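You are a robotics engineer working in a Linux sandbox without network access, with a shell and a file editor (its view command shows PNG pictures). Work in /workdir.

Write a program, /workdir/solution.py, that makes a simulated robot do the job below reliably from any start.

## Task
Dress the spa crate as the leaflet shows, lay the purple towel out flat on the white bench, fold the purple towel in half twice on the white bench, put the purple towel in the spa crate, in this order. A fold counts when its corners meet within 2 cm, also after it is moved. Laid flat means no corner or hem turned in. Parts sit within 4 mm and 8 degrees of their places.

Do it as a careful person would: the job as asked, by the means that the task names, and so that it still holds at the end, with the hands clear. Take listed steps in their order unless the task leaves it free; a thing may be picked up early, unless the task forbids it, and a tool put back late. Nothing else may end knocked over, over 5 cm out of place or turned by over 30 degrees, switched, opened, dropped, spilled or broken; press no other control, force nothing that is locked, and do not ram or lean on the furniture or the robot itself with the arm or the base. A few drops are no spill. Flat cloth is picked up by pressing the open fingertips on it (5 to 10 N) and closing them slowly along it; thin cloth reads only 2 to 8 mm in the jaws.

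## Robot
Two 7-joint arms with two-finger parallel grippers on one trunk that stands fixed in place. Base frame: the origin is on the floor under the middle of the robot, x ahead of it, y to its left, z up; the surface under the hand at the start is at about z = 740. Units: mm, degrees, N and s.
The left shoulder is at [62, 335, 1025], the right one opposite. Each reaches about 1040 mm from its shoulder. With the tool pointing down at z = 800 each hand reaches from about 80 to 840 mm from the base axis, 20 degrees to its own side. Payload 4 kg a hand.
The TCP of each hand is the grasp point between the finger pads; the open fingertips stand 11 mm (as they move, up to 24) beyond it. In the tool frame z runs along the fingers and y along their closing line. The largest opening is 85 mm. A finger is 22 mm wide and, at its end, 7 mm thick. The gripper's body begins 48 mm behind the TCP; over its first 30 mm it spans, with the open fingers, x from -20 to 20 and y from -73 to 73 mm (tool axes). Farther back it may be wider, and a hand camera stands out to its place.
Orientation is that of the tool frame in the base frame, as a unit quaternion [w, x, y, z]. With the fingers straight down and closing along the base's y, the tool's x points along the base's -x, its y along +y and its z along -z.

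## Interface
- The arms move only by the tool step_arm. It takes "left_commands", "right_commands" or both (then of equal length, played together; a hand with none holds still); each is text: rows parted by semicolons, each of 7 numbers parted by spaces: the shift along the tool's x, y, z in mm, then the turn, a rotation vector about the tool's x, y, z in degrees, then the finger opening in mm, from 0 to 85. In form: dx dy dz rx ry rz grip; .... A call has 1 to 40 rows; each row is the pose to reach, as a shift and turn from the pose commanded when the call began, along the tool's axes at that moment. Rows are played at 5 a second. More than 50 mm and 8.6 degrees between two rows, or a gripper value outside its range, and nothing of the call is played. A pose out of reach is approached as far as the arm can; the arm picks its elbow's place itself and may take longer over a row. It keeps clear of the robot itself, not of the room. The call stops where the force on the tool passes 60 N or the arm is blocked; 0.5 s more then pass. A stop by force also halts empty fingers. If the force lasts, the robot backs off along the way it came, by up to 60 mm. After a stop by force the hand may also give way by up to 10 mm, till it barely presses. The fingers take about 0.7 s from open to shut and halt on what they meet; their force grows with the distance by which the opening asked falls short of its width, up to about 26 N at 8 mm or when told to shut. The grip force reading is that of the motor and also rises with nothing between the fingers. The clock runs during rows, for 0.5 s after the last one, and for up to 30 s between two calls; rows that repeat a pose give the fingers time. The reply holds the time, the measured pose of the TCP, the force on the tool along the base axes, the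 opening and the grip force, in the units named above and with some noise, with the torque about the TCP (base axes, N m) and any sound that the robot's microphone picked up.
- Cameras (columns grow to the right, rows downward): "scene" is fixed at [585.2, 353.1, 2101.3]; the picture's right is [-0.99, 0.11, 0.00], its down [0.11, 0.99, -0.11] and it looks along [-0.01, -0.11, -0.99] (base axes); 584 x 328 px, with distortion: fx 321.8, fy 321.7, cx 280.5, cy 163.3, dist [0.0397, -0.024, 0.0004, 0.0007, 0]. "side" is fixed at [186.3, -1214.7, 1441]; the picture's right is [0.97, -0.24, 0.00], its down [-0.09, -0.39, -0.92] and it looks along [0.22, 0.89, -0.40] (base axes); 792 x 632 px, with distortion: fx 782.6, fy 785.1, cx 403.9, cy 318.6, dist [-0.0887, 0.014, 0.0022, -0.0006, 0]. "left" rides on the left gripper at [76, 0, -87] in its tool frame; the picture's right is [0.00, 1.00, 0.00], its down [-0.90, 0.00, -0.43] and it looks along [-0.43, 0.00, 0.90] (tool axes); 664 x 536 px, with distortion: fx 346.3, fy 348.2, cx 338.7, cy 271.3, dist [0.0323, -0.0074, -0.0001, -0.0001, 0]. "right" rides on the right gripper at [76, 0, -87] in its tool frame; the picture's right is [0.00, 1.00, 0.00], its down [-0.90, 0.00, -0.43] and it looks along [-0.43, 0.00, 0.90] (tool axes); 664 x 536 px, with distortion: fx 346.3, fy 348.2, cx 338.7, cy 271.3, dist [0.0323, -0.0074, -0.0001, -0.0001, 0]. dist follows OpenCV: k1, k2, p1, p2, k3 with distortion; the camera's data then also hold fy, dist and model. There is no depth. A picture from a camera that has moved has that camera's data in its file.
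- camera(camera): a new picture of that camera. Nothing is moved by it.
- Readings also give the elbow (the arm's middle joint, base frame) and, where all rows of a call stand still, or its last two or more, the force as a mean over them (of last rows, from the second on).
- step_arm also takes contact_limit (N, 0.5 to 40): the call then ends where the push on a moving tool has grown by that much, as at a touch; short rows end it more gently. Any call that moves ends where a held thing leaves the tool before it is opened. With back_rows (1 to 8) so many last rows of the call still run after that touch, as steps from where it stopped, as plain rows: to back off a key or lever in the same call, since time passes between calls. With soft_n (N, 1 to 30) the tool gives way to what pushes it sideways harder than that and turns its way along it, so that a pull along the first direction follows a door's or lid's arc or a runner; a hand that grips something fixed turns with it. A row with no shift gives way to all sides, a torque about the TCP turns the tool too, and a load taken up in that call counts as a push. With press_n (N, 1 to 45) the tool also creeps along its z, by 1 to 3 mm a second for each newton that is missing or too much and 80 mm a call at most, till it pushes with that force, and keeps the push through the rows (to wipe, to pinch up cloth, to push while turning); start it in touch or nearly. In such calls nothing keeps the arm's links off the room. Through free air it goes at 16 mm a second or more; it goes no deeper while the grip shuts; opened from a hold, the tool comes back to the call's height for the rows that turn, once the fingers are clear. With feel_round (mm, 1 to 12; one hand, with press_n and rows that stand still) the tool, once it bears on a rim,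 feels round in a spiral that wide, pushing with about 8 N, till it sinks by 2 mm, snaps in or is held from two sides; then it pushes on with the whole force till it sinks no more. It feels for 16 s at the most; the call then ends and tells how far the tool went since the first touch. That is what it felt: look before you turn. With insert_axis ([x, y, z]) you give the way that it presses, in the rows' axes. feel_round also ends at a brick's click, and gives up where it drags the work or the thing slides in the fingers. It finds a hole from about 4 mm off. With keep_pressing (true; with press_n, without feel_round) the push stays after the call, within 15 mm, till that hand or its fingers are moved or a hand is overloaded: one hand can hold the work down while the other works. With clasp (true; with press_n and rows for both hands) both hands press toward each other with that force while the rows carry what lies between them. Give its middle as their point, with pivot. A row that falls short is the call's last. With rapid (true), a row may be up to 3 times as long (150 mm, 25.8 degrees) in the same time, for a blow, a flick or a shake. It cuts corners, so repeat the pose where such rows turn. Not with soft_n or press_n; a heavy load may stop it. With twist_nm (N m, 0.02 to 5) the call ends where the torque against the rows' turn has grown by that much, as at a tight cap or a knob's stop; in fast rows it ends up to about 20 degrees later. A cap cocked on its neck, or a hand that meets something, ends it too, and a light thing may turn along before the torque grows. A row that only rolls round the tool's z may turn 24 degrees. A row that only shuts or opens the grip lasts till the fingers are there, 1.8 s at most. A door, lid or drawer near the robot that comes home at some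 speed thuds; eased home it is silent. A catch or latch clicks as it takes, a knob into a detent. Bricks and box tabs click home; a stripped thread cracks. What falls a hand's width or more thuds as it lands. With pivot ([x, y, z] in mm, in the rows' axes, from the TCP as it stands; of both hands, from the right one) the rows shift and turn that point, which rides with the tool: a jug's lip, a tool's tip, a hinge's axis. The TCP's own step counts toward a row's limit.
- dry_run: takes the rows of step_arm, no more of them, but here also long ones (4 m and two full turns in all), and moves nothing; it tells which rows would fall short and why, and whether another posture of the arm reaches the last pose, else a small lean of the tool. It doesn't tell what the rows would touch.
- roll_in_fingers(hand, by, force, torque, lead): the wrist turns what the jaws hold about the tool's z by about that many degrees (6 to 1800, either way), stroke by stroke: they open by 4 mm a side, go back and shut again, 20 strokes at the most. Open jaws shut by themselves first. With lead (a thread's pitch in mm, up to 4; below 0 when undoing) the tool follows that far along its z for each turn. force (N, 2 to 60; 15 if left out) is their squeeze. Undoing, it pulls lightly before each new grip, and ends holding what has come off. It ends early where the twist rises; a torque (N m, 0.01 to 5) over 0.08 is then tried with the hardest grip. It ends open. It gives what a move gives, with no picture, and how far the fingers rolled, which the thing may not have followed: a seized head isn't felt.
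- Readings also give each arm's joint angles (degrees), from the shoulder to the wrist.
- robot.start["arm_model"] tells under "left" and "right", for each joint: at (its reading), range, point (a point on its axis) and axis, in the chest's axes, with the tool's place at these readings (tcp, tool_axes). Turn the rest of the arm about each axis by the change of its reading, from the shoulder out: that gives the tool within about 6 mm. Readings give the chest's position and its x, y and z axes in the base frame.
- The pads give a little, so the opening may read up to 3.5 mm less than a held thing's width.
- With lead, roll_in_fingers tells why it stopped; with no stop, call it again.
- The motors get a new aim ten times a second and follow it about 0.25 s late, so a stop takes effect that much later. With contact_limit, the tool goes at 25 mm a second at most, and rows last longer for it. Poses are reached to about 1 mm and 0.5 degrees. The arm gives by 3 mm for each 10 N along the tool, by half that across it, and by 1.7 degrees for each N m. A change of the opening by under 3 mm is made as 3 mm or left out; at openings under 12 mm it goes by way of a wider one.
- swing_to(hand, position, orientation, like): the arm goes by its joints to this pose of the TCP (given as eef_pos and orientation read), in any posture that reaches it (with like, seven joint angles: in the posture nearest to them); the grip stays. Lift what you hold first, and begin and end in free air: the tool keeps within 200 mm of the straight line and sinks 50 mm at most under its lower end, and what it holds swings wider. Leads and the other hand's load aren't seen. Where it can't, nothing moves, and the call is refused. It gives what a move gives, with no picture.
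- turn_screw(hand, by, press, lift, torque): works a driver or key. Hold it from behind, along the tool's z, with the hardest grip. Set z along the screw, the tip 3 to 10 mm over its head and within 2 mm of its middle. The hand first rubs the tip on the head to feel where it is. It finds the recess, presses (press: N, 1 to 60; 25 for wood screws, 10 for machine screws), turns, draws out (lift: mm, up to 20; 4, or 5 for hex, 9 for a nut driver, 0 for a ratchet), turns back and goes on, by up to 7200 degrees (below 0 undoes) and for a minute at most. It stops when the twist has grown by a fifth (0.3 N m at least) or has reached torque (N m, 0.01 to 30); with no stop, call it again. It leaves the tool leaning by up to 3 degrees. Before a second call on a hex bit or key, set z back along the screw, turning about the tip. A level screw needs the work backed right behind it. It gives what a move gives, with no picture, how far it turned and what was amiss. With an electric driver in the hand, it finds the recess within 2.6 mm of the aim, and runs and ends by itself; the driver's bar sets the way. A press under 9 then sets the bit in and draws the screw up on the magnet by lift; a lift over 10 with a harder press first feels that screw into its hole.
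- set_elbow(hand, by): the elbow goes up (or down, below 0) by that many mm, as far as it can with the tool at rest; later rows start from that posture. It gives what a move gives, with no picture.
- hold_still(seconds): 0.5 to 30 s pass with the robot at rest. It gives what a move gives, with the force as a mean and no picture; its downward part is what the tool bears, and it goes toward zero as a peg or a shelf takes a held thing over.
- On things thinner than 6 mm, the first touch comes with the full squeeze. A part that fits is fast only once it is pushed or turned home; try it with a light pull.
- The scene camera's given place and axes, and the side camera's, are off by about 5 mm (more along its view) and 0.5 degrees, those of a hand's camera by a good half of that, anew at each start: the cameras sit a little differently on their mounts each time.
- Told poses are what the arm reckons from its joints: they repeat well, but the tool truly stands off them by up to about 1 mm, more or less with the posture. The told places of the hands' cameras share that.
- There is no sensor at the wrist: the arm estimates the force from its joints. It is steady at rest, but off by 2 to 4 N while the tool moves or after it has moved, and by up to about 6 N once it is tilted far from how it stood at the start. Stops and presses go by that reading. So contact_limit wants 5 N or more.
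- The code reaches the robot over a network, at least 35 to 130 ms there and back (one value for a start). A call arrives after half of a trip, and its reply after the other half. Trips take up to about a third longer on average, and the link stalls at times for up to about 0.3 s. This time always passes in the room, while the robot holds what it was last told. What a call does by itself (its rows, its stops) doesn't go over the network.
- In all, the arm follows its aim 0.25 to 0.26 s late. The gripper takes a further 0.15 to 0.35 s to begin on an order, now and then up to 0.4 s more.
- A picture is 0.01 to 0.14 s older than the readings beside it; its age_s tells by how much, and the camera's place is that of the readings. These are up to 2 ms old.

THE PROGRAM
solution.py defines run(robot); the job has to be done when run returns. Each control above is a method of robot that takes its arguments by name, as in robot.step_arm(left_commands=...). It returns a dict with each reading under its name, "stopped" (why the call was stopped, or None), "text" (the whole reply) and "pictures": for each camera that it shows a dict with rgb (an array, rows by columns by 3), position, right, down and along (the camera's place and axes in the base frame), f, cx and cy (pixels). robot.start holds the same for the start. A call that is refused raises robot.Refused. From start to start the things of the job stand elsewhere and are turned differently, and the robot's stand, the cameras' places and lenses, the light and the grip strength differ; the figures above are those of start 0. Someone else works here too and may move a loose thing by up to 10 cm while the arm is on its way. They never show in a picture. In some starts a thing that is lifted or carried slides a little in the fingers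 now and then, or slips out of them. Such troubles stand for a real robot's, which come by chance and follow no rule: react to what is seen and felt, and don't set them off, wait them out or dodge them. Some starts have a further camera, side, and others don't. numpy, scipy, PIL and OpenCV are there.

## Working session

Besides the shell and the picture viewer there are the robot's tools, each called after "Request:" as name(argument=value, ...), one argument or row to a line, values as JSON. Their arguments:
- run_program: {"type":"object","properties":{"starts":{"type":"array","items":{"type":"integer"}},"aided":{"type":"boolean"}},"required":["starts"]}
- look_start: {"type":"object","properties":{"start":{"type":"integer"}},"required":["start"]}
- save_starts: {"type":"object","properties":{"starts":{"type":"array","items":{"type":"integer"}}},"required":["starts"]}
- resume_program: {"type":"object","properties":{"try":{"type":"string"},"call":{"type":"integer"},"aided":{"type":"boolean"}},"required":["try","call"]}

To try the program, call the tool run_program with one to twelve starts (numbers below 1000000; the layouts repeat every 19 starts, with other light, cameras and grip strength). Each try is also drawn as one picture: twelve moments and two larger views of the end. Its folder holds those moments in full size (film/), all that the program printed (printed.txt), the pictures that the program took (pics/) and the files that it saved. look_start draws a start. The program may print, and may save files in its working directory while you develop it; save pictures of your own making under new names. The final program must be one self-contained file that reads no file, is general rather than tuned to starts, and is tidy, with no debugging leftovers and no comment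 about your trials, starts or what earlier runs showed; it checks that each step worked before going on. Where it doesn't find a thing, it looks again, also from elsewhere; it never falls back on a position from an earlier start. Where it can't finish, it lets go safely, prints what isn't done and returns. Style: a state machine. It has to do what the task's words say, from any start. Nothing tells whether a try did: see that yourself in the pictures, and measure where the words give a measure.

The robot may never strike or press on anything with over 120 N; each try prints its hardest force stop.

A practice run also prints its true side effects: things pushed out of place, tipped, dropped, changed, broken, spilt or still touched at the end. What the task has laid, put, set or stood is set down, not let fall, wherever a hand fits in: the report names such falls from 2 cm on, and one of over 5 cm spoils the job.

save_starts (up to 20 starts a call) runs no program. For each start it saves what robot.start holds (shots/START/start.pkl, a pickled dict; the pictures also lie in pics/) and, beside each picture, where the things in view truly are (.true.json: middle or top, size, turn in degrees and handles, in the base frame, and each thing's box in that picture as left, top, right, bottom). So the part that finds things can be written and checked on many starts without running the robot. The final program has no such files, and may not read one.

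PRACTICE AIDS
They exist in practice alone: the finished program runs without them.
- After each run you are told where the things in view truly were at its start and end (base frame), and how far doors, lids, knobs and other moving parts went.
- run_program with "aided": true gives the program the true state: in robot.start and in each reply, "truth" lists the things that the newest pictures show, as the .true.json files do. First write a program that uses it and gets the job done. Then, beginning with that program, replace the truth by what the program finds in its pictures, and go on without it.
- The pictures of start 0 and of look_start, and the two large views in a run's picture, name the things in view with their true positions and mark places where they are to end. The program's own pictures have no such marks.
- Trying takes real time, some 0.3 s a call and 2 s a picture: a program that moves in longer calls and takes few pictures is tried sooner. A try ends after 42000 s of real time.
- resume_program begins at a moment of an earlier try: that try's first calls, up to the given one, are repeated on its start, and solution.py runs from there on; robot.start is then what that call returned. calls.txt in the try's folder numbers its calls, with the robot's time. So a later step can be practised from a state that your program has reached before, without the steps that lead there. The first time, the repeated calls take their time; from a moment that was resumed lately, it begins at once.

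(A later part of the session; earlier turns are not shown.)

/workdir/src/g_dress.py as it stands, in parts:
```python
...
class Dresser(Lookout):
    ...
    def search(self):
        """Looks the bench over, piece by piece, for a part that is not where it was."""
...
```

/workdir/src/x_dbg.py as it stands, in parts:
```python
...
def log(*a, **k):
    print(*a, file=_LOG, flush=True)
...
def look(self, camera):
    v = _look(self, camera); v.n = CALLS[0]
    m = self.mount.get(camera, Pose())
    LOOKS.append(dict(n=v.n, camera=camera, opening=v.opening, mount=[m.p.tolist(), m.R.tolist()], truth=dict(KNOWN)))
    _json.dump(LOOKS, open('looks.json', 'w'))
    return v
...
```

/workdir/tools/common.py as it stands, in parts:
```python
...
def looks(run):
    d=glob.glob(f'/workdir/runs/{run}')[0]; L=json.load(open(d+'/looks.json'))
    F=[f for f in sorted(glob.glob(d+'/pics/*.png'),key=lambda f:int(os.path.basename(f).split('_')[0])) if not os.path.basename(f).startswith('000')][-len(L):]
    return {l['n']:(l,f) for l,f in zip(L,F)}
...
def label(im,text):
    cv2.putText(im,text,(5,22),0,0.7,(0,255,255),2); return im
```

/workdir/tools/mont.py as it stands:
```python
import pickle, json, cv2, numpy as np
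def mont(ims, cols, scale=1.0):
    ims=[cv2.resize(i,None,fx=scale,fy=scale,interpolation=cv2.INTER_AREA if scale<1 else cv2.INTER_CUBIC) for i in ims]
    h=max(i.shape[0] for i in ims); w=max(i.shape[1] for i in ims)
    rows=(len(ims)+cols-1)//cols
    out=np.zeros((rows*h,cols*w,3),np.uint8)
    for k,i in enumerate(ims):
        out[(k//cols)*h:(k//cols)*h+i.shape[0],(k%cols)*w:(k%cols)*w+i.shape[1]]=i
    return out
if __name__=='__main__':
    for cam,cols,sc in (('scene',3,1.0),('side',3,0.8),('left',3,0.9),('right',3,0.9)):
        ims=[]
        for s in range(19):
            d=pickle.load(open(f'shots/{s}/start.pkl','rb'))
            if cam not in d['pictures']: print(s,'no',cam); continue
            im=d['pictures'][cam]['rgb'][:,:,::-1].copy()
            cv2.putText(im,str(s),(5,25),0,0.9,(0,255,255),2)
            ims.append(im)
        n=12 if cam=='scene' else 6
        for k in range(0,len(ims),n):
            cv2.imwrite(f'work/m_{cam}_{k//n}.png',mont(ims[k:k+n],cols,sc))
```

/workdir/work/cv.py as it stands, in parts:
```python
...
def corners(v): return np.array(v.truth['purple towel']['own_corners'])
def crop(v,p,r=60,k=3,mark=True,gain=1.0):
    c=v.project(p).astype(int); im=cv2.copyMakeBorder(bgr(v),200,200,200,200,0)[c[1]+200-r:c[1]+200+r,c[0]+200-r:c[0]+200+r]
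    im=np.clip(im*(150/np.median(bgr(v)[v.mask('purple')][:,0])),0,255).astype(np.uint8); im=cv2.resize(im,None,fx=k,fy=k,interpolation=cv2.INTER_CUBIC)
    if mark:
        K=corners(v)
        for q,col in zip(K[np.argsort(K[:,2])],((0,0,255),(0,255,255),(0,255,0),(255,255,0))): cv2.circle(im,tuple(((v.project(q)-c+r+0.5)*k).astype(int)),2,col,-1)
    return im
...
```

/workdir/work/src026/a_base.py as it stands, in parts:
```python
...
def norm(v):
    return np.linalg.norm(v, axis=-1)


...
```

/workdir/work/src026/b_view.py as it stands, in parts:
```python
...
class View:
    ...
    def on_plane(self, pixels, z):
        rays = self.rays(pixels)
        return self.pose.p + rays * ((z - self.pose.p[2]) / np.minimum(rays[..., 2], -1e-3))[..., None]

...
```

```bash
cd /workdir && cat > work/t5.py <<'EOF'
exec(open('/workdir/work/cv.py').read().split("if __name__")[0])
ims=[]
for a in sys.argv[2:]:
    run,ns=a.split(':')
    for n in ns.split(','):
        v=look(run,int(n)); K=corners(v); mid=v.on_plane(np.array([338.,200.]),750); k=K[np.argsort(norm((K-mid)[:,:2]))[:2]].mean(0)
        ims.append(label(crop(v,k,int(sys.argv[1]),2),run[-2:]+' #'+n))
cv2.imwrite('work/a.png',mont(ims,4,1.0))
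EOF
python work/t5.py 90 027_start35:335,342,348,355,360,367,372,382 027_start32:281,299,304,316
```

```text
(no output)
```

View /workdir/work/a.png

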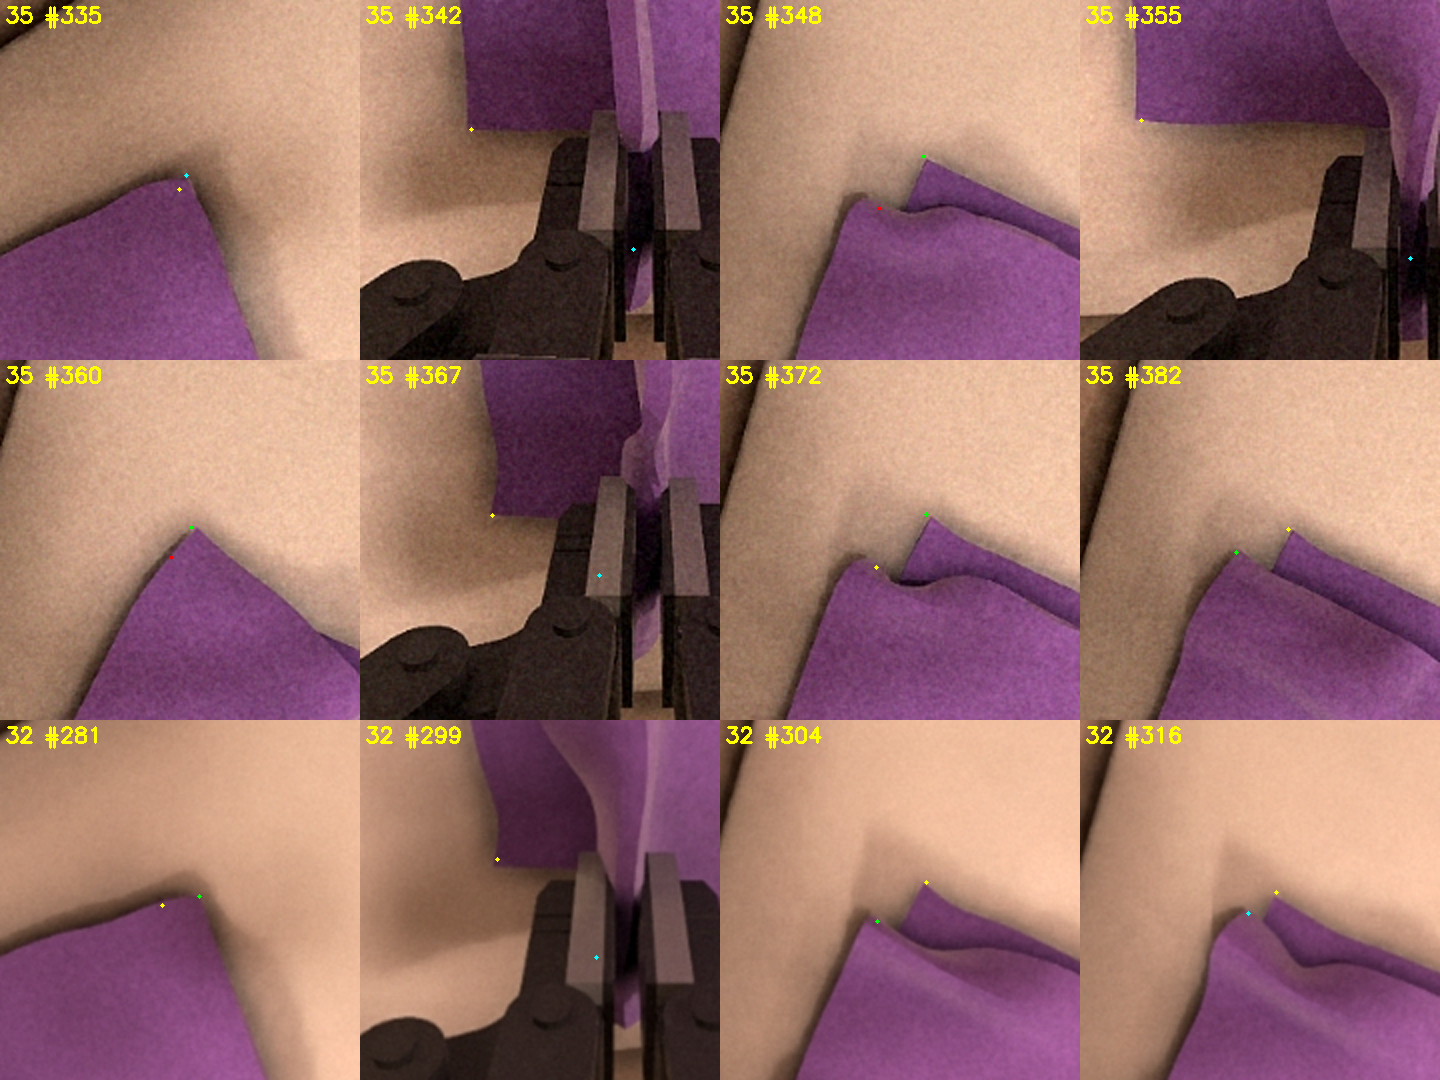

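```bash
cd /workdir && cat work/exp025.py | head -70; for d in runs/025_* runs/026_*; do echo "== $d"; grep "PACK\|variant\|VAR" $d/log.txt | cut -c1-130 | sed 's/  see #[0-9]* a0.[0-9]* //' | head -12; done | head -150
```

```text
def run(robot):
    K = [1, 4, 3, 5, 6, 8, 9, 11, 12, 14, 17, 18].index(START)
    job = Job(Spy(robot)); N = Counter(); rig = job.rig
    f1, f2, f3 = job.fold_lengthwise, job.fold_across, job.stow
    def staged(f, way, **layers):
        STAGE[0] = way, layers
        try: return f()
        finally: STAGE[0] = None
    def fold_lengthwise():
        n = K + N['f1']; N['f1'] += 1; N['a1'] = 0
        TUNE['open1'], TUNE['flap1'] = ((48, 27), (31, 34))[n % 2]; TUNE['lean1'] = (16, 28)[n // 2 % 2]; log('TUNE', TUNE['open1'], TUNE['lean1'])
        return staged(f1, job.outline.box[0].R[:, 0], left=[1, 0], right=[2, 3])
    def top_pinches(ahead, left, k, opening):
        spots = {h: at(k[i] - 24 * s * left - BITE * ahead, 748) for h, i, s in (('left', 1, 1), ('right', 2, -1))}
        return {h: plan_pinch(rig.arms[h], job.obstacles(), p, ahead, opening) for h, p in spots.items()}
    def adjust1():
        N['a1'] += 1; ahead, left = job.outline.box[0].R.T[:2]; k = tcorners()[LAYERS]
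        pinches = top_pinches(ahead, left, k, 48); log('  ADJ1 z 8 high 1'); job.under = dict(left=at(k[0], 740), right=at(k[3], 740))
        def act():
            job.pinch(pinches)
            job.carry({h: [(at(p.spot - 45 * ahead, 812), p.side, 0 * UP)] for h, p in pinches.items()}, 18)
            job.close_fold(pinches, ahead, left, 29)
        staged(act, ahead, left=[1, 0], right=[2, 3])
        return job.study
    def unfold1():
        N['u'] += 1; ahead, left = job.outline.box[0].R.T[:2]; k = tcorners()[LAYERS]
        pinches = top_pinches(ahead, left, k, 48); job.pinch(pinches)
        if max(map(rig.opening, HANDS)) > 6.5: log('  two layers'); N['u'] -= 0.6; raise Lost
        job.carry({h: [(at(p.spot, 740) - b * ahead + u * UP, p.side, sw * ahead) for b, u, sw in ((20, 40, 0), (100, 92, 0), (150, 75, 5), (200, 38, 6), (213, 17, 6), (213, 4, 6))] for h, p in pinches.items()}, 18)
        job.release({h: -ahead for h in HANDS}, BITE + 13, 12); job.folds = 0
        return job.study
    def fold_across():
        k = tcorners()[LAYERS]; ahead, left = job.outline.box[0].R.T[:2]
        close_views(job, (k[0], k[3]))
        e = max(norm((k[1] - k[0] - 7 * left)[:2]), norm((k[2] - k[3] - 13 * left)[:2]))
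        if N['u'] < 2.5 and rig.robot.t < 410: return unfold1
        if N['a1'] < 2 and e > 8 and rig.robot.t < 540: return adjust1
        TUNE['lean2'] = (14, 26)[K % 2]; log('TUNE', TUNE['lean2'])
        return staged(f2, left, left=[2, 3, 1, 0])
    def tune3():
        TUNE['lean3'], TUNE['tip3'], TUNE['z3'] = ((18, 0, 13), (-15, 15, 10), (0, 12, 22))[(K + N['s']) % 3]; log('TUNE', TUNE['lean3'], TUNE['tip3'], TUNE['z3'])
    def bench_stow():
        tune3(); N['s'] += 1; x, y = pack_frame(job.outline); F, size = job.outline.box; c = job.outline.square_corner(job.outline.corners()[3].place, (x, y), 40)
        c = job.outline.corners()[3].place if c is None else c; spot = c - 40 * x - 64 * y; depth = size[1] - 64
        p = plan_pinch(rig.arms['left'], job.obstacles(), spot, y, 77, 16)
        def act():
            job.pinch({'left': p}, least=9)
            job.carry({'left': [(spot + (70 - depth) * y + (depth + m) * UP, p.side, 0 * UP) for m in (0, 110)]}, 20)
            st = (depth - 12, depth + 50), (depth - 12, depth + 5), (depth - 50, depth - 25), (50, 60), (6, 28), (0, TUNE['z3'])
            job.carry({'left': [(spot - b * y + h * UP, p.side, TUNE['lean3'] * (b < 51) * y) for b, h in st]}, 15)
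            job.release({'left': y}, 52, TUNE['tip3'])
        staged(act, y, left=[0, 1, 2, 3])
        return job.study
    def stow():
        close_views(job, [tcorners().mean(0)], (0, 35))
        if N['s'] < 3 and rig.robot.t < 650: return bench_stow
        tune3()
        return f3()
    def done():
        close_views(job, [tcorners().mean(0)], (0, 35))
    job.fold_lengthwise, job.fold_across, job.stow, job.check_stowed = fold_lengthwise, fold_across, stow, done
    drive(job, towel_only(job), 730); log('END t=%.0f' % job.rig.robot.t, tw(), gaps())
== runs/025_start1
box [145. 214.] PACK 27  +7,+9 +6,+2 -19,+4 z [ 3.  6. 18. 27.]
== runs/025_start11
== runs/025_start12
== runs/025_start14
box [145. 221.] PACK 30  -6,+17 -4,+30 -13,+23 z [ 3.  4.  4. 21.]
box [156. 219.] PACK 30  -18,+16 -16,+24 -24,+18 z [ 3.  7. 12. 21.]
box [154. 217.] PACK 27  -16,+10 -16,+18 -21,+18 z [ 3.  9. 10. 21.]
box [149. 215.] PACK 144  +1,+131 -4,+144 -14,+143 z [ 9.  8. 11. 21.]
== runs/025_start17
box [150. 221.] PACK 23  -1,+6 -8,+19 -17,+15 z [ 3.  8. 13. 19.]
box [148. 214.] PACK 30  -1,+13 -10,+21 -17,+25 z [ 3.  6. 10. 24.]
box [148. 219.] PACK 16  +0,+2 -11,+11 -13,+5 z [ 3.  9. 12. 20.]
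box [152. 212.] PACK 19  +2,-6 -12,+6 -15,-1 z [ 3.  8. 13. 21.]
box [151. 229.] PACK 23  +7,-9 -11,+3 -16,-3 z [ 8. 12. 12. 29.]
== runs/025_start18
box [146. 227.] PACK 35  -4,+10 -5,+34 -10,+24 z [ 3.  5.  3. 18.]
box [140. 227.] PACK 32  +2,+12 +3,+31 +5,+20 z [ 3.  3.  3. 14.]
box [141. 226.] PACK 35  -2,+13 -1,+35 -3,+20 z [ 3.  3.  4. 16.]
box [141. 220.] PACK 34  +2,+14 +5,+32 +4,+34 z [11.  7.  3. 32.]
box [144. 221.] PACK 31  +11,+7 +15,+27 +19,+7 z [ 8.  9.  8. 22.]
== runs/025_start3
box [171. 326.] PACK 302  +34,-176 +118,+115 +165,+50 z [39. 23.  3.  3.]
box [152. 219.] PACK 35  +8,+8 +5,+7 -24,-7 z [ 3.  5. 12. 29.]
== runs/025_start4
box [155. 219.] PACK 39  +0,+13 -10,+24 -31,+24 z [ 3.  5. 14. 18.]
== runs/025_start5
box [140. 223.] PACK 19  +5,+4 +0,+19 -6,+9 z [ 3. 12. 20. 22.]
box [145. 217.] PACK 16  +7,-2 -1,+10 -4,-6 z [ 3.  9. 14. 23.]
box [150. 216.] PACK 16  +4,+2 -8,+13 -10,+4 z [ 3. 15. 13. 32.]
box [170. 222.] PACK 37  -12,-1 -33,+2 -35,-13 z [ 8. 17. 22. 26.]
== runs/025_start6
box [146. 223.] PACK 18  +3,+4 +1,+18 -1,+6 z [ 4. 10. 12. 25.]
box [146. 211.] PACK 13  +4,+4 +3,+13 +3,+12 z [ 5. 10.  4. 31.]
box [142. 213.] PACK 20  -1,+9 -4,+20 -3,+13 z [ 5.  8.  3. 27.]
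box [143. 216.] PACK 21  +1,-18 -6,-4 -6,-20 z [ 3. 10. 13. 25.]
box [146. 220.] PACK 23  +2,-23 -9,-4 -8,-19 z [11. 14. 21. 28.]
== runs/025_start8
box [145. 220.] PACK 19  +6,+8 +1,+2 -7,-6 z [ 3.  6. 14. 21.]
box [144. 219.] PACK 27  +2,+14 -2,+1 -6,-12 z [ 3.  4. 14. 21.]
box [148. 226.] PACK 35  +4,+11 -5,-7 -10,-21 z [ 3.  5. 15. 22.]
box [150. 222.] PACK 27  +15,+7 +2,-1 +1,-16 z [15. 14. 37. 40.]
box [164. 230.] PACK 32  -2,+23 -23,+19 -26,+3 z [19. 16. 30. 40.]
== runs/025_start9
box [141. 223.] PACK 29  -6,+3 -6,+10 -1,-19 z [ 3. 10. 19. 21.]
box [147. 215.] PACK 35  -8,+2 -10,+2 -3,-32 z [ 3. 10. 17. 22.]
box [144. 210.] PACK 28  -1,+1 -3,+3 +5,-24 z [ 3. 10. 16. 34.]
box [156. 214.] PACK 26  -12,+8 -16,+8 -11,-16 z [ 8. 12. 17. 32.]
== runs/026_start1
== runs/026_start11
box [147. 216.] PACK 16  +8,-2 +11,+1 -3,-6 z [ 3. 10. 16. 25.]
== runs/026_start14
box [146. 218.] PACK 27  +7,-9 +1,+17 -9,+10 z [ 3.  9. 10. 23.]
== runs/026_start17
box [146. 223.] PACK 31  -1,+6 -6,+30 -18,+25 z [ 3.  9.  8. 15.]
== runs/026_start18
box [146. 221.] PACK 32  +10,+11 +6,+31 -17,+22 z [ 3.  3. 11. 27.]
== runs/026_start3
box [145. 221.] PACK 25  +3,+0 -4,+22 -17,+15 z [ 3. 10. 13. 28.]
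== runs/026_start4
box [167. 201.] PACK 77  +7,+15 +1,+3 -47,-40 z [ 3.  6. 37. 25.]
== runs/026_start5
box [145. 220.] PACK 16  +9,+5 +4,+13 -3,+16 z [ 3.  6. 16. 21.]
== runs/026_start6
box [144. 220.] PACK 28  +5,-4 +1,+23 -12,+15 z [ 3. 10.  3. 19.]
== runs/026_start7
box [146. 228.] PACK 35  +7,+0 +7,+30 -21,+22 z [ 3.  8. 13. 21.]
== runs/026_start8
box [153. 222.] PACK 33  +11,+6 +5,+24 -20,+16 z [ 3.  8. 15. 21.]
== runs/026_start9
box [143. 223.] PACK 24  +12,-0 +7,+23 -1,+7 z [ 3.  5. 13. 35.]
```

```bash
cd /workdir && awk '/^start_over/{f=1} f' runs/027_start35/log.txt | head -22 | cut -c1-200; python - <<'EOF'
exec(open('/workdir/tools/common.py').read())
L=looks('027_start35'); print([(n,L[n][0]['camera'][0]) for n in L if 384<n<440])
for n in L:
    if 386<n<414: print(n, np.array(L[n][0]['truth']['purple towel']['own_corners']).astype(int).tolist())
EOF
```

```text
start_over #382 t=822 real=3633  
  see #386 a0.509 box [141. 435.] doubt 0.3 ['c1@134', 'c3@119'] T 617,335,9 616,313,4 653,719,5 639,734,8 open 0.51 top 25
hang #386 t=826 real=3644  
  pinch #391 ['l [588. 345.] c0@31 lean 0/0 m-1'] [4.4]
catch #393 t=844 real=3749  
    lowest #398 [ 559.  476. 1001.] err [-22. -84. -41.]
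lay_out #401 t=873 real=3976  
  lay at [403. 535.] -14
  release #404 [('l', array([453., 730., 754.]), 3.9, array([4., 0., 7.])), ('r', array([356., 343., 748.]), 7.3, array([ 3., -1.,  2.]))]
  see #413 a0.331 box [147. 423.] doubt 1.8 ['c2@120', 'c1@44'] T 478,757,11 458,743,30 419,348,4 449,365,9 open 0.34 top 38
hang #413 t=904 real=4177  
  pinch #418 ['l [451. 725.] c1@19 lean -5/0 m-11'] [6.8]
catch #420 t=922 real=4295  
    lowest #424 [ 507.  462. 1012.] err [ 74. -64. -42.]
lay_out #427 t=959 real=4675  
  lay at [403. 535.] -14
  release #430 [('l', array([455., 728., 756.]), 6.5, array([ 3., -3., 11.])), ('r', array([355., 344., 748.]), 6.0, array([2., 1., 0.]))]
  see #438 a0.348 box [140. 418.] doubt 1.3 ['c3@136', 'c0@3'] T 455,769,10 451,752,33 447,359,3 442,378,3 open 0.35 top 42
hang #438 t=990 real=4990  
  pinch #443 ['l [450. 725.] c1@27 lean 45/0 m-22'] [4.4]
catch #446 t=1011 real=5270  
    lowest #450 [ 517.  328. 1000.] err [2. 2. 1.]
[(386, 'l'), (388, 'l'), (395, 'r'), (398, 'r'), (411, 'l'), (413, 'l'), (415, 'l'), (422, 'r'), (424, 'r'), (436, 'l'), (438, 'l')]
388 [[617, 335, 749], [616, 313, 744], [653, 719, 745], [639, 734, 748]]
395 [[524, 386, 1400], [521, 382, 1380], [559, 475, 1001], [578, 496, 1005]]
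398 [[524, 386, 1400], [521, 382, 1380], [559, 476, 1001], [577, 498, 1005]]
411 [[478, 757, 751], [458, 743, 770], [419, 348, 744], [449, 365, 749]]
413 [[478, 757, 751], [458, 743, 770], [419, 348, 744], [449, 365, 749]]
```

```bash
cd /workdir && python - <<'EOF'
exec(open('/workdir/tools/common.py').read())
for run,lo,hi in (('027_start21',313,330),('027_start21',423,440),('027_start21',450,482),('027_start32',331,350),('027_start32',356,376),('027_start22',421,438),('027_start29',367,383),('027_start35',437,456)):
    L=looks(run); print(run); last=None
    for n in L:
        if lo<n<hi:
            k=np.array(L[n][0]['truth']['purple towel']['own_corners']).astype(int)
            if last is None or np.abs(k-last).max()>25: print('  ',n, k.tolist())
            last=k
EOF
```

```text
027_start21
   314 [[549, 758, 748], [537, 769, 752], [570, 367, 755], [558, 351, 743]]
   323 [[521, 347, 961], [566, 375, 966], [553, 456, 1364], [602, 432, 1336]]
027_start21
   424 [[533, 335, 743], [516, 336, 752], [555, 742, 744], [539, 743, 743]]
   433 [[600, 417, 1302], [604, 429, 1331], [516, 346, 972], [476, 363, 955]]
027_start21
   451 [[447, 693, 751], [446, 696, 746], [261, 458, 748], [229, 373, 750]]
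   460 [[523, 466, 1001], [581, 415, 926], [469, 396, 1200], [515, 378, 1362]]
   466 [[500, 358, 1001], [574, 324, 928], [448, 277, 1206], [509, 271, 1364]]
027_start32
   332 [[587, 328, 749], [571, 309, 743], [619, 718, 743], [631, 715, 743]]
   341 [[667, 366, 1044], [634, 385, 1005], [513, 387, 1375], [520, 388, 1382]]
027_start32
   357 [[410, 310, 749], [412, 302, 743], [289, 646, 757], [305, 658, 752]]
   366 [[456, 441, 1055], [487, 417, 1006], [513, 382, 1388], [516, 385, 1388]]
027_start22
   422 [[600, 566, 763], [583, 579, 749], [588, 569, 750], [583, 566, 743]]
   431 [[579, 453, 1352], [525, 449, 1333], [557, 382, 968], [563, 367, 969]]
027_start29
   368 [[573, 558, 778], [560, 572, 756], [551, 540, 743], [545, 534, 743]]
   377 [[521, 301, 1279], [557, 421, 1073], [522, 402, 1040], [501, 329, 1220]]
027_start35
   438 [[455, 769, 750], [451, 752, 773], [447, 359, 743], [442, 378, 743]]
   448 [[540, 368, 1365], [538, 390, 1397], [518, 299, 1028], [514, 329, 1000]]
```

```bash
cd /workdir && for s in 17 6 5 18 14 9; do echo "== $s"; awk '/PACK/{f=1} f' runs/025_start$s/log.txt | grep -v "close\|crate\|^stow\|^bench\|^done\|END" | cut -c1-150 | sed 's/  see #[0-9]* a0.[0-9]* //'; done | head -120
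```

```text
== 17
box [150. 221.] PACK 23  -1,+6 -8,+19 -17,+15 z [ 3.  8. 13. 19.]
TUNE -15 15 10
    square #290 shift [ 8. -0.] err [[7.0, 6.0], [16.0, 10.0], [-1.0, 25.0], [-0.0, 19.0]]
  pinch #299 ['l [555. 571.] c2@56 lean 0/22 m-3'] [(4, 1.6)] [12.2]
    stage held l#300 o12.2 f-2 (13,-40,-6) (13,-38,9) (15,-28,14) (23,-21,41)
    stage goal l#303 o11.5 f6 (15,-37,-6) (13,-36,10) (15,-27,18) (18,-20,44)
  release #303 [('l', array([556., 571., 754.]), 11.5, array([ 0., -0.,  6.]))]
    stage open l#305 o56.5 f2 (22,-35,-10) (34,-37,-0) (38,-28,4) (40,-19,21)
    stage gone l#307 o56.2 f-0 (25,-37,-10) (38,-35,-7) (46,-26,-3) (49,-18,11)
box [148. 214.] PACK 30  -1,+13 -10,+21 -17,+25 z [ 3.  6. 10. 24.]
TUNE 0 12 22
    square #311 shift [19. -3.] err [[10.0, 14.0], [17.0, 10.0], [0.0, 35.0], [1.0, 22.0]]
  pinch #320 ['l [557. 564.] c2@49 lean 5/28 m-2'] [(5, 1.7)] [13.3]
    stage held l#321 o13.3 f-1 (8,-41,-5) (13,-38,1) (16,-29,3) (25,-21,29)
    stage goal l#324 o12.2 f1 (10,-40,-7) (13,-38,4) (14,-30,7) (7,-23,40)
  release #324 [('l', array([558., 563., 762.]), 12.2, array([-1.,  1.,  1.]))]
    stage open l#326 o56.5 f-1 (49,-40,-19) (51,-40,-13) (47,-31,19) (40,-29,24)
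    stage gone l#328 o56.5 f-2 (49,-40,-19) (51,-40,-13) (60,-29,-10) (53,-27,-2)
box [148. 219.] PACK 16  +0,+2 -11,+11 -13,+5 z [ 3.  9. 12. 20.]
TUNE 18 0 13
    square #333 shift [ 7. -2.] err [[11.0, 4.0], [12.0, 11.0], [-0.0, 16.0], [-0.0, 14.0]]
  pinch #342 ['l [558. 563.] c1@60 lean 5/28 m-2'] [(4, 1.8)] [13.7]
    stage held l#343 o13.7 f-2 (9,-41,-4) (12,-38,4) (16,-28,5) (16,-26,46)
    stage goal l#346 o11.9 f8 (18,-40,0) (10,-39,8) (6,-28,12) (-22,-29,40)
  release #346 [('l', array([560., 563., 758.]), 11.9, array([-2., -1.,  8.]))]
    stage open l#348 o56.5 f4 (50,-41,-15) (43,-43,-10) (42,-29,24) (33,-22,29)
    stage gone l#350 o56.2 f-1 (51,-41,-15) (45,-43,-10) (57,-29,-5) (49,-26,3)
box [152. 212.] PACK 19  +2,-6 -12,+6 -15,-1 z [ 3.  8. 13. 21.]
TUNE -15 15 10
  pinch #365 ['l [564. 549.] c1@68 lean 0/28 m-2'] [(3, 2.0)] [14.8]
  release #369 [('l', array([564., 134., 761.]), 13.3, array([1., 0., 8.]))]
box [151. 229.] PACK 23  +7,-9 -11,+3 -16,-3 z [ 8. 12. 12. 29.]
== 6
box [146. 223.] PACK 18  +3,+4 +1,+18 -1,+6 z [ 4. 10. 12. 25.]
TUNE -15 15 10
    square #305 shift [2. 0.] err [[5.0, 14.0], [3.0, 2.0], [1.0, 16.0], [4.0, 20.0]]
  pinch #314 ['l [508. 556.] c3@57 lean 0/28 m-1'] [(3, 0.9)] [14.5]
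    stage held l#315 o14.5 f-0 (14,-35,-4) (17,-36,6) (22,-33,4) (19,-36,43)
    stage goal l#318 o13.5 f5 (14,-34,-4) (15,-36,7) (19,-33,8) (10,-36,45)
  release #318 [('l', array([509., 556., 753.]), 13.5, array([-0., -2.,  5.]))]
    stage open l#320 o52.8 f3 (17,-33,-6) (31,-37,16) (38,-37,19) (18,-37,41)
    stage gone l#322 o52.5 f-1 (37,-31,-8) (42,-34,-3) (50,-32,-9) (49,-33,18)
box [146. 211.] PACK 13  +4,+4 +3,+13 +3,+12 z [ 5. 10.  4. 31.]
TUNE 0 12 22
    square #326 shift [-1.  1.] err [[4.0, 1.0], [2.0, 9.0], [6.0, 13.0]]
  pinch #335 ['l [516. 538.] c3@61 lean 0/28 m-1'] [(4, 1.1)] [15.5]
    stage held l#336 o15.5 f0 (7,-34,2) (11,-35,9) (16,-35,-0) (27,-38,30)
    stage goal l#339 o14.9 f-0 (6,-32,3) (7,-35,12) (14,-35,5) (9,-39,37)
  release #339 [('l', array([516., 539., 762.]), 14.9, array([-0., -2., -0.]))]
    stage open l#341 o54.1 f-2 (41,-34,-11) (50,-32,-7) (43,-31,26) (29,-28,43)
    stage gone l#343 o54.1 f-2 (44,-34,-17) (53,-31,-14) (63,-26,-19) (57,-28,5)
box [142. 213.] PACK 20  -1,+9 -4,+20 -3,+13 z [ 5.  8.  3. 27.]
TUNE 18 0 13
    square #347 shift [-1.  7.] err [[2.0, 10.0], [3.0, 3.0], [-0.0, 14.0], [-1.0, 23.0]]
  pinch #356 ['l [517. 536.] c3@58 lean 0/28 m-1'] [(2, 1.1)] [15.2]
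    stage held l#357 o15.2 f1 (14,-38,1) (16,-41,10) (21,-34,2) (22,-41,39)
    stage goal l#360 o14.5 f6 (11,-36,10) (9,-35,23) (14,-31,18) (-16,-39,45)
  release #360 [('l', array([518., 536., 758.]), 14.5, array([-1., -1.,  6.]))]
    stage open l#362 o54.5 f2 (43,-40,8) (33,-38,24) (39,-35,28) (16,-36,47)
    stage gone l#364 o53.5 f-3 (81,-30,-15) (63,-33,-8) (75,-24,-5) (60,-27,7)
box [143. 216.] PACK 21  +1,-18 -6,-4 -6,-20 z [ 3. 10. 13. 25.]
TUNE -15 15 10
  pinch #380 ['l [514. 545.] c0@57 lean 0/28 m-2'] [(4, 1.2)] [12.9]
  release #384 [('l', array([530., 134., 759.]), 11.9, array([0., 2., 7.]))]
box [146. 220.] PACK 23  +2,-23 -9,-4 -8,-19 z [11. 14. 21. 28.]
== 5
box [140. 223.] PACK 19  +5,+4 +0,+19 -6,+9 z [ 3. 12. 20. 22.]
TUNE 18 0 13
    square #297 shift [ 4. -0.] err [[8.0, 15.0], [2.0, 4.0], [-3.0, 19.0], [2.0, 24.0]]
  pinch #306 ['l [559. 606.] c3@56 lean 0/16 m-4'] [(4, 1.0)] [13.6]
    stage held l#307 o13.6 f-0 (15,-34,-5) (18,-39,3) (25,-28,9) (-1,-24,49)
    stage goal l#310 o12.7 f6 (20,-33,2) (16,-36,13) (17,-27,22) (-25,-26,40)
  release #310 [('l', array([560., 606., 758.]), 12.7, array([-1., -1.,  6.]))]
    stage open l#312 o57.3 f4 (47,-37,-15) (44,-45,-8) (46,-35,18) (34,-34,16)
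    stage gone l#314 o56.8 f1 (49,-36,-15) (47,-43,-9) (59,-35,-4) (43,-33,5)
box [145. 217.] PACK 16  +7,-2 -1,+10 -4,-6 z [ 3.  9. 14. 23.]
TUNE -15 15 10
    square #319 shift [5. 1.] err [[9.0, 21.0], [5.0, 5.0], [-2.0, 17.0], [5.0, 15.0]]
  pinch #328 ['l [564. 604.] c0@53 lean 0/16 m-4'] [(2, 0.8)] [14.0]
    stage held l#329 o14.0 f-0 (11,-32,4) (12,-39,17) (20,-27,13) (-2,-25,45)
    stage goal l#332 o13.6 f4 (13,-33,2) (15,-38,17) (19,-28,12) (-4,-24,45)
  release #332 [('l', array([564., 603., 753.]), 13.6, array([ 1., -3.,  4.]))]
    stage open l#334 o53.2 f4 (31,-33,-10) (35,-39,5) (43,-33,20) (25,-31,29)
    stage gone l#336 o52.8 f0 (38,-39,-10) (40,-43,2) (50,-30,0) (41,-29,19)
box [150. 216.] PACK 16  +4,+2 -8,+13 -10,+4 z [ 3. 15. 13. 32.]
TUNE 0 12 22
  pinch #351 ['l [569. 582.] c0@67 lean -5/22 m-6'] [(2, 0.6)] [16.4]
  release #356 [('l', array([480.,  61., 767.]), 14.4, array([-0.,  1.,  1.]))]
box [170. 222.] PACK 37  -12,-1 -33,+2 -35,-13 z [ 8. 17. 22. 26.]
== 18
box [146. 227.] PACK 35  -4,+10 -5,+34 -10,+24 z [ 3.  5.  3. 18.]
TUNE 0 12 22
    square #261 shift [ 4. -1.] err [[3.0, 23.0], [-1.0, 33.0], [10.0, 9.0], [5.0, -1.0]]
  pinch #270 ['l [482. 636.] c1@51 lean 30/16 m-14'] [(3, 1.1)] [12.2]
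    stage held l#271 o12.2 f-1 (20,-33,-12) (9,-34,2) (21,-30,-6) (23,-25,20)
    stage goal l#274 o12.2 f3 (24,-22,-19) (10,-33,-13) (20,-26,-15) (15,-34,13)
  release #274 [('l', array([483., 637., 763.]), 12.2, array([-1., -2.,  3.]))]
    stage open l#276 o56.3 f2 (27,-31,-19) (39,-34,-19) (57,-36,-19) (46,-39,6)
    stage gone l#278 o56.3 f1 (27,-31,-19) (39,-34,-19) (58,-37,-19) (46,-38,-8)
box [140. 227.] PACK 32  +2,+12 +3,+31 +5,+20 z [ 3.  3.  3. 14.]
TUNE 18 0 13
    square #282 shift [ 2. -4.] err [[4.0, 16.0], [6.0, 28.0], [1.0, 9.0], [3.0, -3.0]]
  pinch #291 ['l [476. 632.] c1@50 lean -15/16 m-8'] [(3, 1.2)] [14.1]
    stage held l#292 o14.1 f-1 (5,-31,6) (8,-33,4) (15,-32,-6) (18,-39,21)
    stage goal l#295 o13.4 f7 (-1,-28,15) (3,-31,16) (13,-30,13) (-1,-29,37)
  release #295 [('l', array([477., 633., 758.]), 13.4, array([-2., -5.,  7.]))]
    stage open l#297 o53.1 f4 (41,-29,-14) (35,-30,19) (44,-30,29) (23,-28,44)
    stage gone l#299 o52.8 f-0 (44,-30,-14) (57,-25,-14) (78,-21,-13) (63,-23,-1)
box [141. 226.] PACK 35  -2,+13 -1,+35 -3,+20 z [ 3.  3.  4. 16.]
TUNE -15 15 10
    square #303 shift [ 2. -0.] err [[2.0, 19.0], [-0.0, 33.0], [3.0, 13.0], [1.0, -2.0]]
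  pinch #312 ['l [477. 637.] c1@51 lean 15/16 m-9'] [(4, 0.6)] [12.8]
    stage held l#313 o12.8 f-2 (5,-36,1) (10,-34,1) (21,-33,-5) (21,-32,30)
    stage goal l#316 o12.5 f7 (-2,-34,-13) (7,-33,-13) (18,-32,-12) (17,-41,22)
  release #316 [('l', array([478., 639., 755.]), 12.5, array([ 1., -3.,  7.]))]
    stage open l#318 o57.6 f6 (-1,-34,-12) (15,-37,-12) (39,-38,-12) (30,-42,16)
    stage gone l#320 o57.3 f-2 (7,-31,-4) (21,-33,-8) (39,-37,-12) (41,-36,17)
box [141. 220.] PACK 34  +2,+14 +5,+32 +4,+34 z [11.  7.  3. 32.]
TUNE 0 12 22
```

```bash
cd /workdir && for s in 17 6 5 18 14 9 8 1; do echo "== $s"; grep -A12 "^fold_lengthwise" runs/025_start$s/log.txt | grep "TUNE\|stage\|pinch" | cut -c1-190 | sed 's/  see #[0-9]* a0.[0-9]* //; s/    stage //; s/#[0-9]*//g' | head -12; done | head -110; grep -n "STAGE" -A12 work/src026/x_dbg.py | head -40
```

```text
== 17
TUNE 48 28
  pinch  ['l [336. 664.] c3@38 lean 0/0 m-2', 'r [380. 301.] c0@47 lean 5/0 m-5'] [(9, 3.7), (7, 3.8)] [4.3, 4.3]
held l o4.3 f-2 (-1,18,22) (239,21,-21) r o4.3 f0 (-4,-25,1) (235,-31,-25)
goal l o4.3 f5 (-5,13,26) (20,10,-5) r o4.0 f5 (-1,-24,-6) (18,-32,-10)
open l o49.0 f2 (17,18,7) (16,11,-9) r o49.0 f3 (42,-21,5) (17,-32,-10)
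gone l o48.2 f-1 (18,21,2) (18,10,-6) r o49.0 f1 (47,-21,-4) (18,-33,-10)
TUNE 31 28
  pinch  ['l [354. 670.] c3@40 lean 0/0 m-3', 'r [343. 300.] c0@45 lean 5/0 m-3'] [(11, 4.6), (8, 3.9)] [4.0, 0.0]
  LOST at ['line 2273, in fold_lengthwise', 'line 2268, in staged', 'line 1971, in fold_lengthwise', 'line 2247, in pinch2', 'line 2206, in pinch', 'line 1764, in pinch', 'line 1769, in chec
TUNE 48 16
  pinch  ['l [349. 665.] c3@43 lean 0/0 m-1', 'r [347. 298.] c0@43 lean 0/0 m-3'] [(10, 3.9), (7, 3.8)] [4.3, 4.3]
held l o4.3 f-2 (-2,21,3) (238,23,-24) r o4.3 f0 (-2,-21,2) (229,-28,-26)
== 6
TUNE 48 16
  pinch  ['l [334. 663.] c2@42 lean 0/0 m-1', 'r [334. 296.] c1@43 lean 0/0 m-2'] [(8, 3.8), (8, 3.6)] [4.3, 3.6]
held l o4.3 f-1 (0,23,14) (239,21,-22) r o3.6 f0 (-0,-13,23) (237,-26,-24)
goal l o2.6 f1 (-4,22,19) (26,11,-4) r o3.6 f4 (-5,-19,19) (25,-35,-10)
open l o48.5 f1 (17,24,3) (26,11,-5) r o48.5 f3 (18,-17,4) (18,-39,-10)
gone l o48.5 f-2 (19,23,2) (26,10,-5) r o48.5 f1 (22,-20,1) (19,-39,-10)
TUNE 31 16
  pinch  ['l [317. 663.] c2@41 lean 0/0 m-1', 'r [310. 299.] c1@43 lean 0/0 m-2'] [(12, 4.1), (8, 4.6)] [3.6, 4.0]
held l o3.6 f-1 (-2,12,-4) (241,22,-22) r o4.0 f-0 (-12,-9,-14) (237,-29,-24)
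goal l o3.6 f4 (-1,14,-4) (33,12,-5) r o3.3 f4 (-16,-1,-3) (33,-35,-8)
open l o48.8 f2 (-1,13,-2) (32,11,-5) r o48.5 f3 (-17,-1,-4) (29,-35,-8)
gone l o48.5 f-2 (31,17,8) (33,11,-6) r o48.5 f0 (37,-16,4) (31,-35,-8)
== 5
TUNE 31 28
  pinch  ['l [361. 694.] c3@39 lean 0/0 m-3', 'r [351. 325.] c0@42 lean 10/0 m-5'] [(8, 4.3), (4, 4.2)] [4.8, 4.1]
held l o4.8 f-0 (-16,12,-8) (240,25,-24) r o4.1 f-1 (-2,-22,-4) (237,-21,-27)
goal l o4.8 f7 (-16,14,4) (37,11,-7) r o4.1 f5 (1,-22,-8) (38,-28,-12)
open l o48.4 f5 (-17,15,3) (36,11,-7) r o48.0 f3 (2,-19,-1) (41,-25,-12)
gone l o48.0 f1 (35,24,-0) (37,11,-7) r o47.6 f-0 (67,-9,-3) (42,-26,-12)
TUNE 48 16
  pinch  ['l [368. 690.] c3@42 lean 0/0 m-3', 'r [365. 328.] c0@42 lean 10/0 m-5'] [(8, 3.0), (4, 3.6)] [4.3, 6.4]
held l o4.3 f1 (0,11,21) (237,23,-24) r o6.4 f-2 (-1,-13,-3) (232,-20,-26)
goal l o4.3 f3 (-6,9,21) (26,13,-7) r o6.0 f2 (-0,-12,-7) (25,-33,-11)
open l o48.0 f4 (18,20,6) (25,12,-7) r o48.9 f1 (-2,-11,-4) (23,-33,-11)
gone l o48.0 f1 (19,21,5) (26,11,-7) r o48.9 f-0 (37,-16,6) (25,-34,-11)
== 18
TUNE 31 28
  pinch  ['l [275. 713.] c0@43 lean -5/0 m-15', 'r [276. 347.] c3@41 lean 5/0 m-3'] [(9, 4.0), (6, 4.0)] [4.5, 4.8]
held l o4.5 f-2 (-2,21,-1) (238,31,-25) r o4.8 f0 (-10,-10,-9) (241,-21,-24)
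goal l o4.8 f4 (-3,20,-1) (31,14,-8) r o4.5 f5 (-8,-11,-9) (28,-34,-13)
open l o49.3 f6 (-5,21,-1) (29,13,-8) r o48.6 f4 (-11,-12,-10) (24,-37,-12)
gone l o48.6 f-2 (43,20,1) (32,11,-8) r o48.3 f1 (48,-20,-2) (25,-37,-13)
== 14
TUNE 31 16
  pinch  ['l [333. 725.] c3@42 lean -5/0 m-6', 'r [313. 357.] c0@41 lean 10/0 m-5'] [(9, 3.8), (8, 3.8)] [4.7, 4.7]
held l o4.7 f0 (-25,15,-1) (237,26,-22) r o4.7 f-1 (-1,-22,-2) (239,-20,-25)
goal l o4.3 f7 (-23,16,3) (36,12,-6) r o4.3 f3 (-0,-22,-6) (29,-33,-10)
open l o48.0 f5 (-24,17,3) (35,13,-6) r o48.4 f3 (35,-13,6) (32,-32,-10)
gone l o47.7 f2 (33,22,-0) (36,12,-7) r o48.4 f-0 (41,-11,3) (33,-31,-10)
TUNE 48 28
  pinch  ['l [337. 736.] c3@41 lean -5/0 m-15', 'r [303. 376.] c0@41 lean 15/0 m-6'] [(7, 3.2), (5, 3.6)] [3.7, 4.7]
held l o3.7 f-1 (-0,12,24) (235,25,-25) r o4.7 f-1 (-2,-21,-3) (240,-28,-26)
goal l o3.7 f8 (-4,12,24) (25,10,-9) r o4.7 f1 (0,-22,-4) (22,-33,-10)
open l o48.7 f5 (20,17,3) (18,14,-9) r o47.7 f1 (37,-24,3) (21,-33,-11)
gone l o48.4 f2 (24,17,-1) (21,13,-9) r o47.7 f-1 (41,-24,2) (22,-33,-10)
== 9
TUNE 48 28
  pinch  ['l [347. 699.] c2@41 lean 0/0 m-5', 'r [342. 328.] c1@38 lean 5/0 m-3'] [(9, 3.6), (4, 3.5)] [2.8, 3.6]
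held l o2.8 f0 (-0,19,12) (237,20,-24) r o3.6 f-1 (0,-20,17) (237,-26,-23)
goal l o2.8 f7 (-2,18,13) (25,9,-7) r o3.2 f4 (-7,-23,12) (22,-31,-7)
open l o48.8 f5 (14,22,5) (22,10,-7) r o48.0 f3 (18,-19,0) (19,-32,-6)
gone l o48.4 f1 (16,20,7) (24,8,-7) r o48.0 f0 (23,-20,-1) (21,-33,-9)
== 8
TUNE 31 16
  pinch  ['l [325. 699.] c3@39 lean 0/0 m-3', 'r [350. 332.] c0@39 lean 10/0 m-6'] [(11, 4.0), (5, 4.0)] [4.4, 3.5]
held l o4.4 f0 (-7,16,-11) (233,26,-24) r o3.5 f-0 (-1,-21,-4) (242,-21,-26)
goal l o4.4 f7 (-12,14,-4) (33,11,-9) r o3.3 f3 (1,-19,-8) (23,-33,-12)
open l o48.4 f4 (-14,13,-5) (31,12,-9) r o48.8 f3 (-1,-18,-8) (20,-33,-12)
gone l o48.4 f1 (41,21,1) (33,10,-9) r o48.8 f-1 (41,-18,-1) (23,-33,-12)
TUNE 48 28
  pinch  ['l [326. 713.] c3@42 lean 0/0 m-6', 'r [341. 351.] c0@47 lean 10/0 m-5'] [(9, 3.1), (5, 3.5)] [5.3, 5.3]
held l o5.3 f-0 (0,7,13) (236,22,-24) r o5.3 f-2 (-1,-15,-3) (234,-31,-25)
goal l o4.8 f4 (-2,5,12) (32,12,-7) r o5.3 f2 (1,-15,-5) (20,-35,-11)
open l o48.4 f3 (37,20,6) (30,12,-7) r o48.0 f-0 (33,-16,9) (18,-36,-11)
gone l o48.4 f2 (38,20,4) (31,11,-7) r o48.0 f-1 (35,-16,8) (19,-35,-11)
== 1
TUNE 48 16
  pinch  ['l [355. 713.] c2@40 lean -5/0 m-11', 'r [308. 348.] c1@40 lean 10/0 m-4'] [(9, 2.9), (6, 3.9)] [4.5, 4.0]
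held l o4.5 f0 (-0,20,13) (236,24,-26) r o4.0 f-0 (-0,-20,18) (238,-24,-26)
goal l o4.5 f4 (-1,21,13) (24,12,-5) r o3.5 f1 (-4,-23,13) (22,-35,-10)
open l o48.3 f3 (13,17,5) (22,12,-5) r o48.3 f2 (18,-21,3) (22,-36,-10)
gone l o48.3 f1 (16,15,5) (24,10,-5) r o48.3 f-1 (20,-21,3) (22,-36,-10)
TUNE 31 16
  pinch  ['l [361. 705.] c2@42 lean -5/0 m-6', 'r [314. 342.] c1@41 lean 10/0 m-4'] [(8, 3.9), (5, 3.9)] [0.0, 4.5]
held l o0.0 f0 (-33,21,-22) (238,25,-26) r o4.5 f-0 (-12,-11,-14) (234,-25,-26)
  LOST at ['line 2273, in fold_lengthwise', 'line 2268, in staged', 'line 1972, in fold_lengthwise', 'line 1781, in carry', 'line 1769, in check_hold'] [0.0, 4.5]
  pinch  ['l [535. 367.] c0@103 lean 0/0 m-1'] [(16, 8.6)] [6.4]
TUNE 48 28
154:STAGE = [None]
155-def stage(self, name, ways):
156:    if not STAGE[0]: return
157-    out = []
158-    for hand, way in ways.items():
159-        n = self.rig.look(hand).n; k = tcorners()[LAYERS]; tip = self.rig.pose(hand).apply(tip_reach(self.rig.opening(hand)) * UP)
160:        way = STAGE[0][0]; side = np.cross(UP, way)
161:        if name in ('open', 'gone'): tip = STAGE[0][1][hand + 'tip']
162:        STAGE[0][1][hand + 'tip'] = tip
163:        out.append('%s#%d o%.1f f%.0f ' % (hand[0], n, self.rig.opening(hand), self.rig.force(hand)[2]) + ' '.join('(%.0f,%.0f,%.0f)' % ((k[i] - tip) @ way, (k[i] - tip) @ side, k[i][2] - tip[2]) for i in STAGE[0][1][hand]))
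164-    log('    stage', name, *out)
165-TowelHands.stage = stage
166-_p2, _r2 = TowelHands.pinch, TowelHands.release
167-def pinch2(self, pinches, **k):
168-    _p2(self, pinches, **k); self.stage('held', pinches)
169-def release2(self, ways, *a):
170-    self.stage('goal', ways); _r2(self, ways, *a); self.stage('gone', ways)
171-TowelHands.pinch, TowelHands.release = pinch2, release2
172-def close_views(job, points, slants=(0,)):
173-    ns = []
174-    for p in points:
175-        views = []
```

```bash
cd /workdir && python - <<'EOF'
import re,glob,numpy as np,collections
R=collections.defaultdict(list)
for d in sorted(glob.glob('runs/025_*')):
    last=None; v=None; rd=None; crate=False
    for l in open(d+'/log.txt'):
        m=re.search(r'PACK \d+  (\S+) (\S+) (\S+) z (.*)',l)
        if l.startswith('TUNE') and len(l.split())==4: v=l[5:].strip()
        if 'pinch #' in l: rd=l.strip().split()[-1]
        if 'release #' in l: crate=float(re.search(r'array\(\[\s*(\S+),\s*(\S+),',l).group(2))<300
        if m:
            k=np.array([[int(x) for x in g.split(',')] for g in m.groups()[:3]])
            if last is not None and v: R[v].append((d[-2:],'crate' if crate else 'bench',rd,'y',last[:,1],'->',k[:,1],'x',last[:,0],'->',k[:,0],m.group(4)))
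            last=k; v=None
for v in R:
    print(v)
    for r in R[v]: print('  ',*r)
EOF
```

```text
18 0 13
   14 bench [13.6] y [17 30 23] -> [16 24 18] x [ -6  -4 -13] -> [-18 -16 -24] [ 3.  7. 12. 21.]
   17 bench [13.7] y [ 2 11  5] -> [-6  6 -1] x [  0 -11 -13] -> [  2 -12 -15] [ 3.  8. 13. 21.]
   18 bench [14.1] y [12 31 20] -> [13 35 20] x [2 3 5] -> [-2 -1 -3] [ 3.  3.  4. 16.]
   t5 bench [13.6] y [ 4 19  9] -> [-2 10 -6] x [ 5  0 -6] -> [ 7 -1 -4] [ 3.  9. 14. 23.]
   t6 bench [15.2] y [ 9 20 13] -> [-18  -4 -20] x [-1 -4 -3] -> [ 1 -6 -6] [ 3. 10. 13. 25.]
   t8 bench [14.3] y [ 14   1 -12] -> [ 11  -7 -21] x [ 2 -2 -6] -> [  4  -5 -10] [ 3.  5. 15. 22.]
   t9 bench [12.0] y [  3  10 -19] -> [  2   2 -32] x [-6 -6 -1] -> [ -8 -10  -3] [ 3. 10. 17. 22.]
-15 15 10
   14 bench [13.9] y [16 24 18] -> [10 18 18] x [-18 -16 -24] -> [-16 -16 -21] [ 3.  9. 10. 21.]
   17 bench [12.2] y [ 6 19 15] -> [13 21 25] x [ -1  -8 -17] -> [ -1 -10 -17] [ 3.  6. 10. 24.]
   17 crate [14.8] y [-6  6 -1] -> [-9  3 -3] x [  2 -12 -15] -> [  7 -11 -16] [ 8. 12. 12. 29.]
   18 bench [12.8] y [13 35 20] -> [14 32 34] x [-2 -1 -3] -> [2 5 4] [11.  7.  3. 32.]
   t5 bench [14.0] y [-2 10 -6] -> [ 2 13  4] x [ 7 -1 -4] -> [  4  -8 -10] [ 3. 15. 13. 32.]
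   t6 bench [14.5] y [ 4 18  6] -> [ 4 13 12] x [ 3  1 -1] -> [4 3 3] [ 5. 10.  4. 31.]
   t6 crate [12.9] y [-18  -4 -20] -> [-23  -4 -19] x [ 1 -6 -6] -> [ 2 -9 -8] [11. 14. 21. 28.]
   t8 bench [13.6] y [ 11  -7 -21] -> [  7  -1 -16] x [  4  -5 -10] -> [15  2  1] [15. 14. 37. 40.]
   t9 bench [12.4] y [  2   2 -32] -> [  1   3 -24] x [ -8 -10  -3] -> [-1 -3  5] [ 3. 10. 16. 34.]
0 12 22
   14 crate [12.1] y [10 18 18] -> [131 144 143] x [-16 -16 -21] -> [  1  -4 -14] [ 9.  8. 11. 21.]
   17 bench [13.3] y [13 21 25] -> [ 2 11  5] x [ -1 -10 -17] -> [  0 -11 -13] [ 3.  9. 12. 20.]
   18 bench [12.2] y [10 34 24] -> [12 31 20] x [ -4  -5 -10] -> [2 3 5] [ 3.  3.  3. 14.]
   18 crate [13.4] y [14 32 34] -> [ 7 27  7] x [2 5 4] -> [11 15 19] [ 8.  9.  8. 22.]
   t5 crate [16.4] y [ 2 13  4] -> [ -1   2 -13] x [  4  -8 -10] -> [-12 -33 -35] [ 8. 17. 22. 26.]
   t6 bench [15.5] y [ 4 13 12] -> [ 9 20 13] x [4 3 3] -> [-1 -4 -3] [ 5.  8.  3. 27.]
   t8 bench [12.8] y [ 8  2 -6] -> [ 14   1 -12] x [ 6  1 -7] -> [ 2 -2 -6] [ 3.  4. 14. 21.]
   t8 crate [14.7] y [  7  -1 -16] -> [23 19  3] x [15  2  1] -> [ -2 -23 -26] [19. 16. 30. 40.]
   t9 crate [14.0] y [  1   3 -24] -> [  8   8 -16] x [-1 -3  5] -> [-12 -16 -11] [ 8. 12. 17. 32.]
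```

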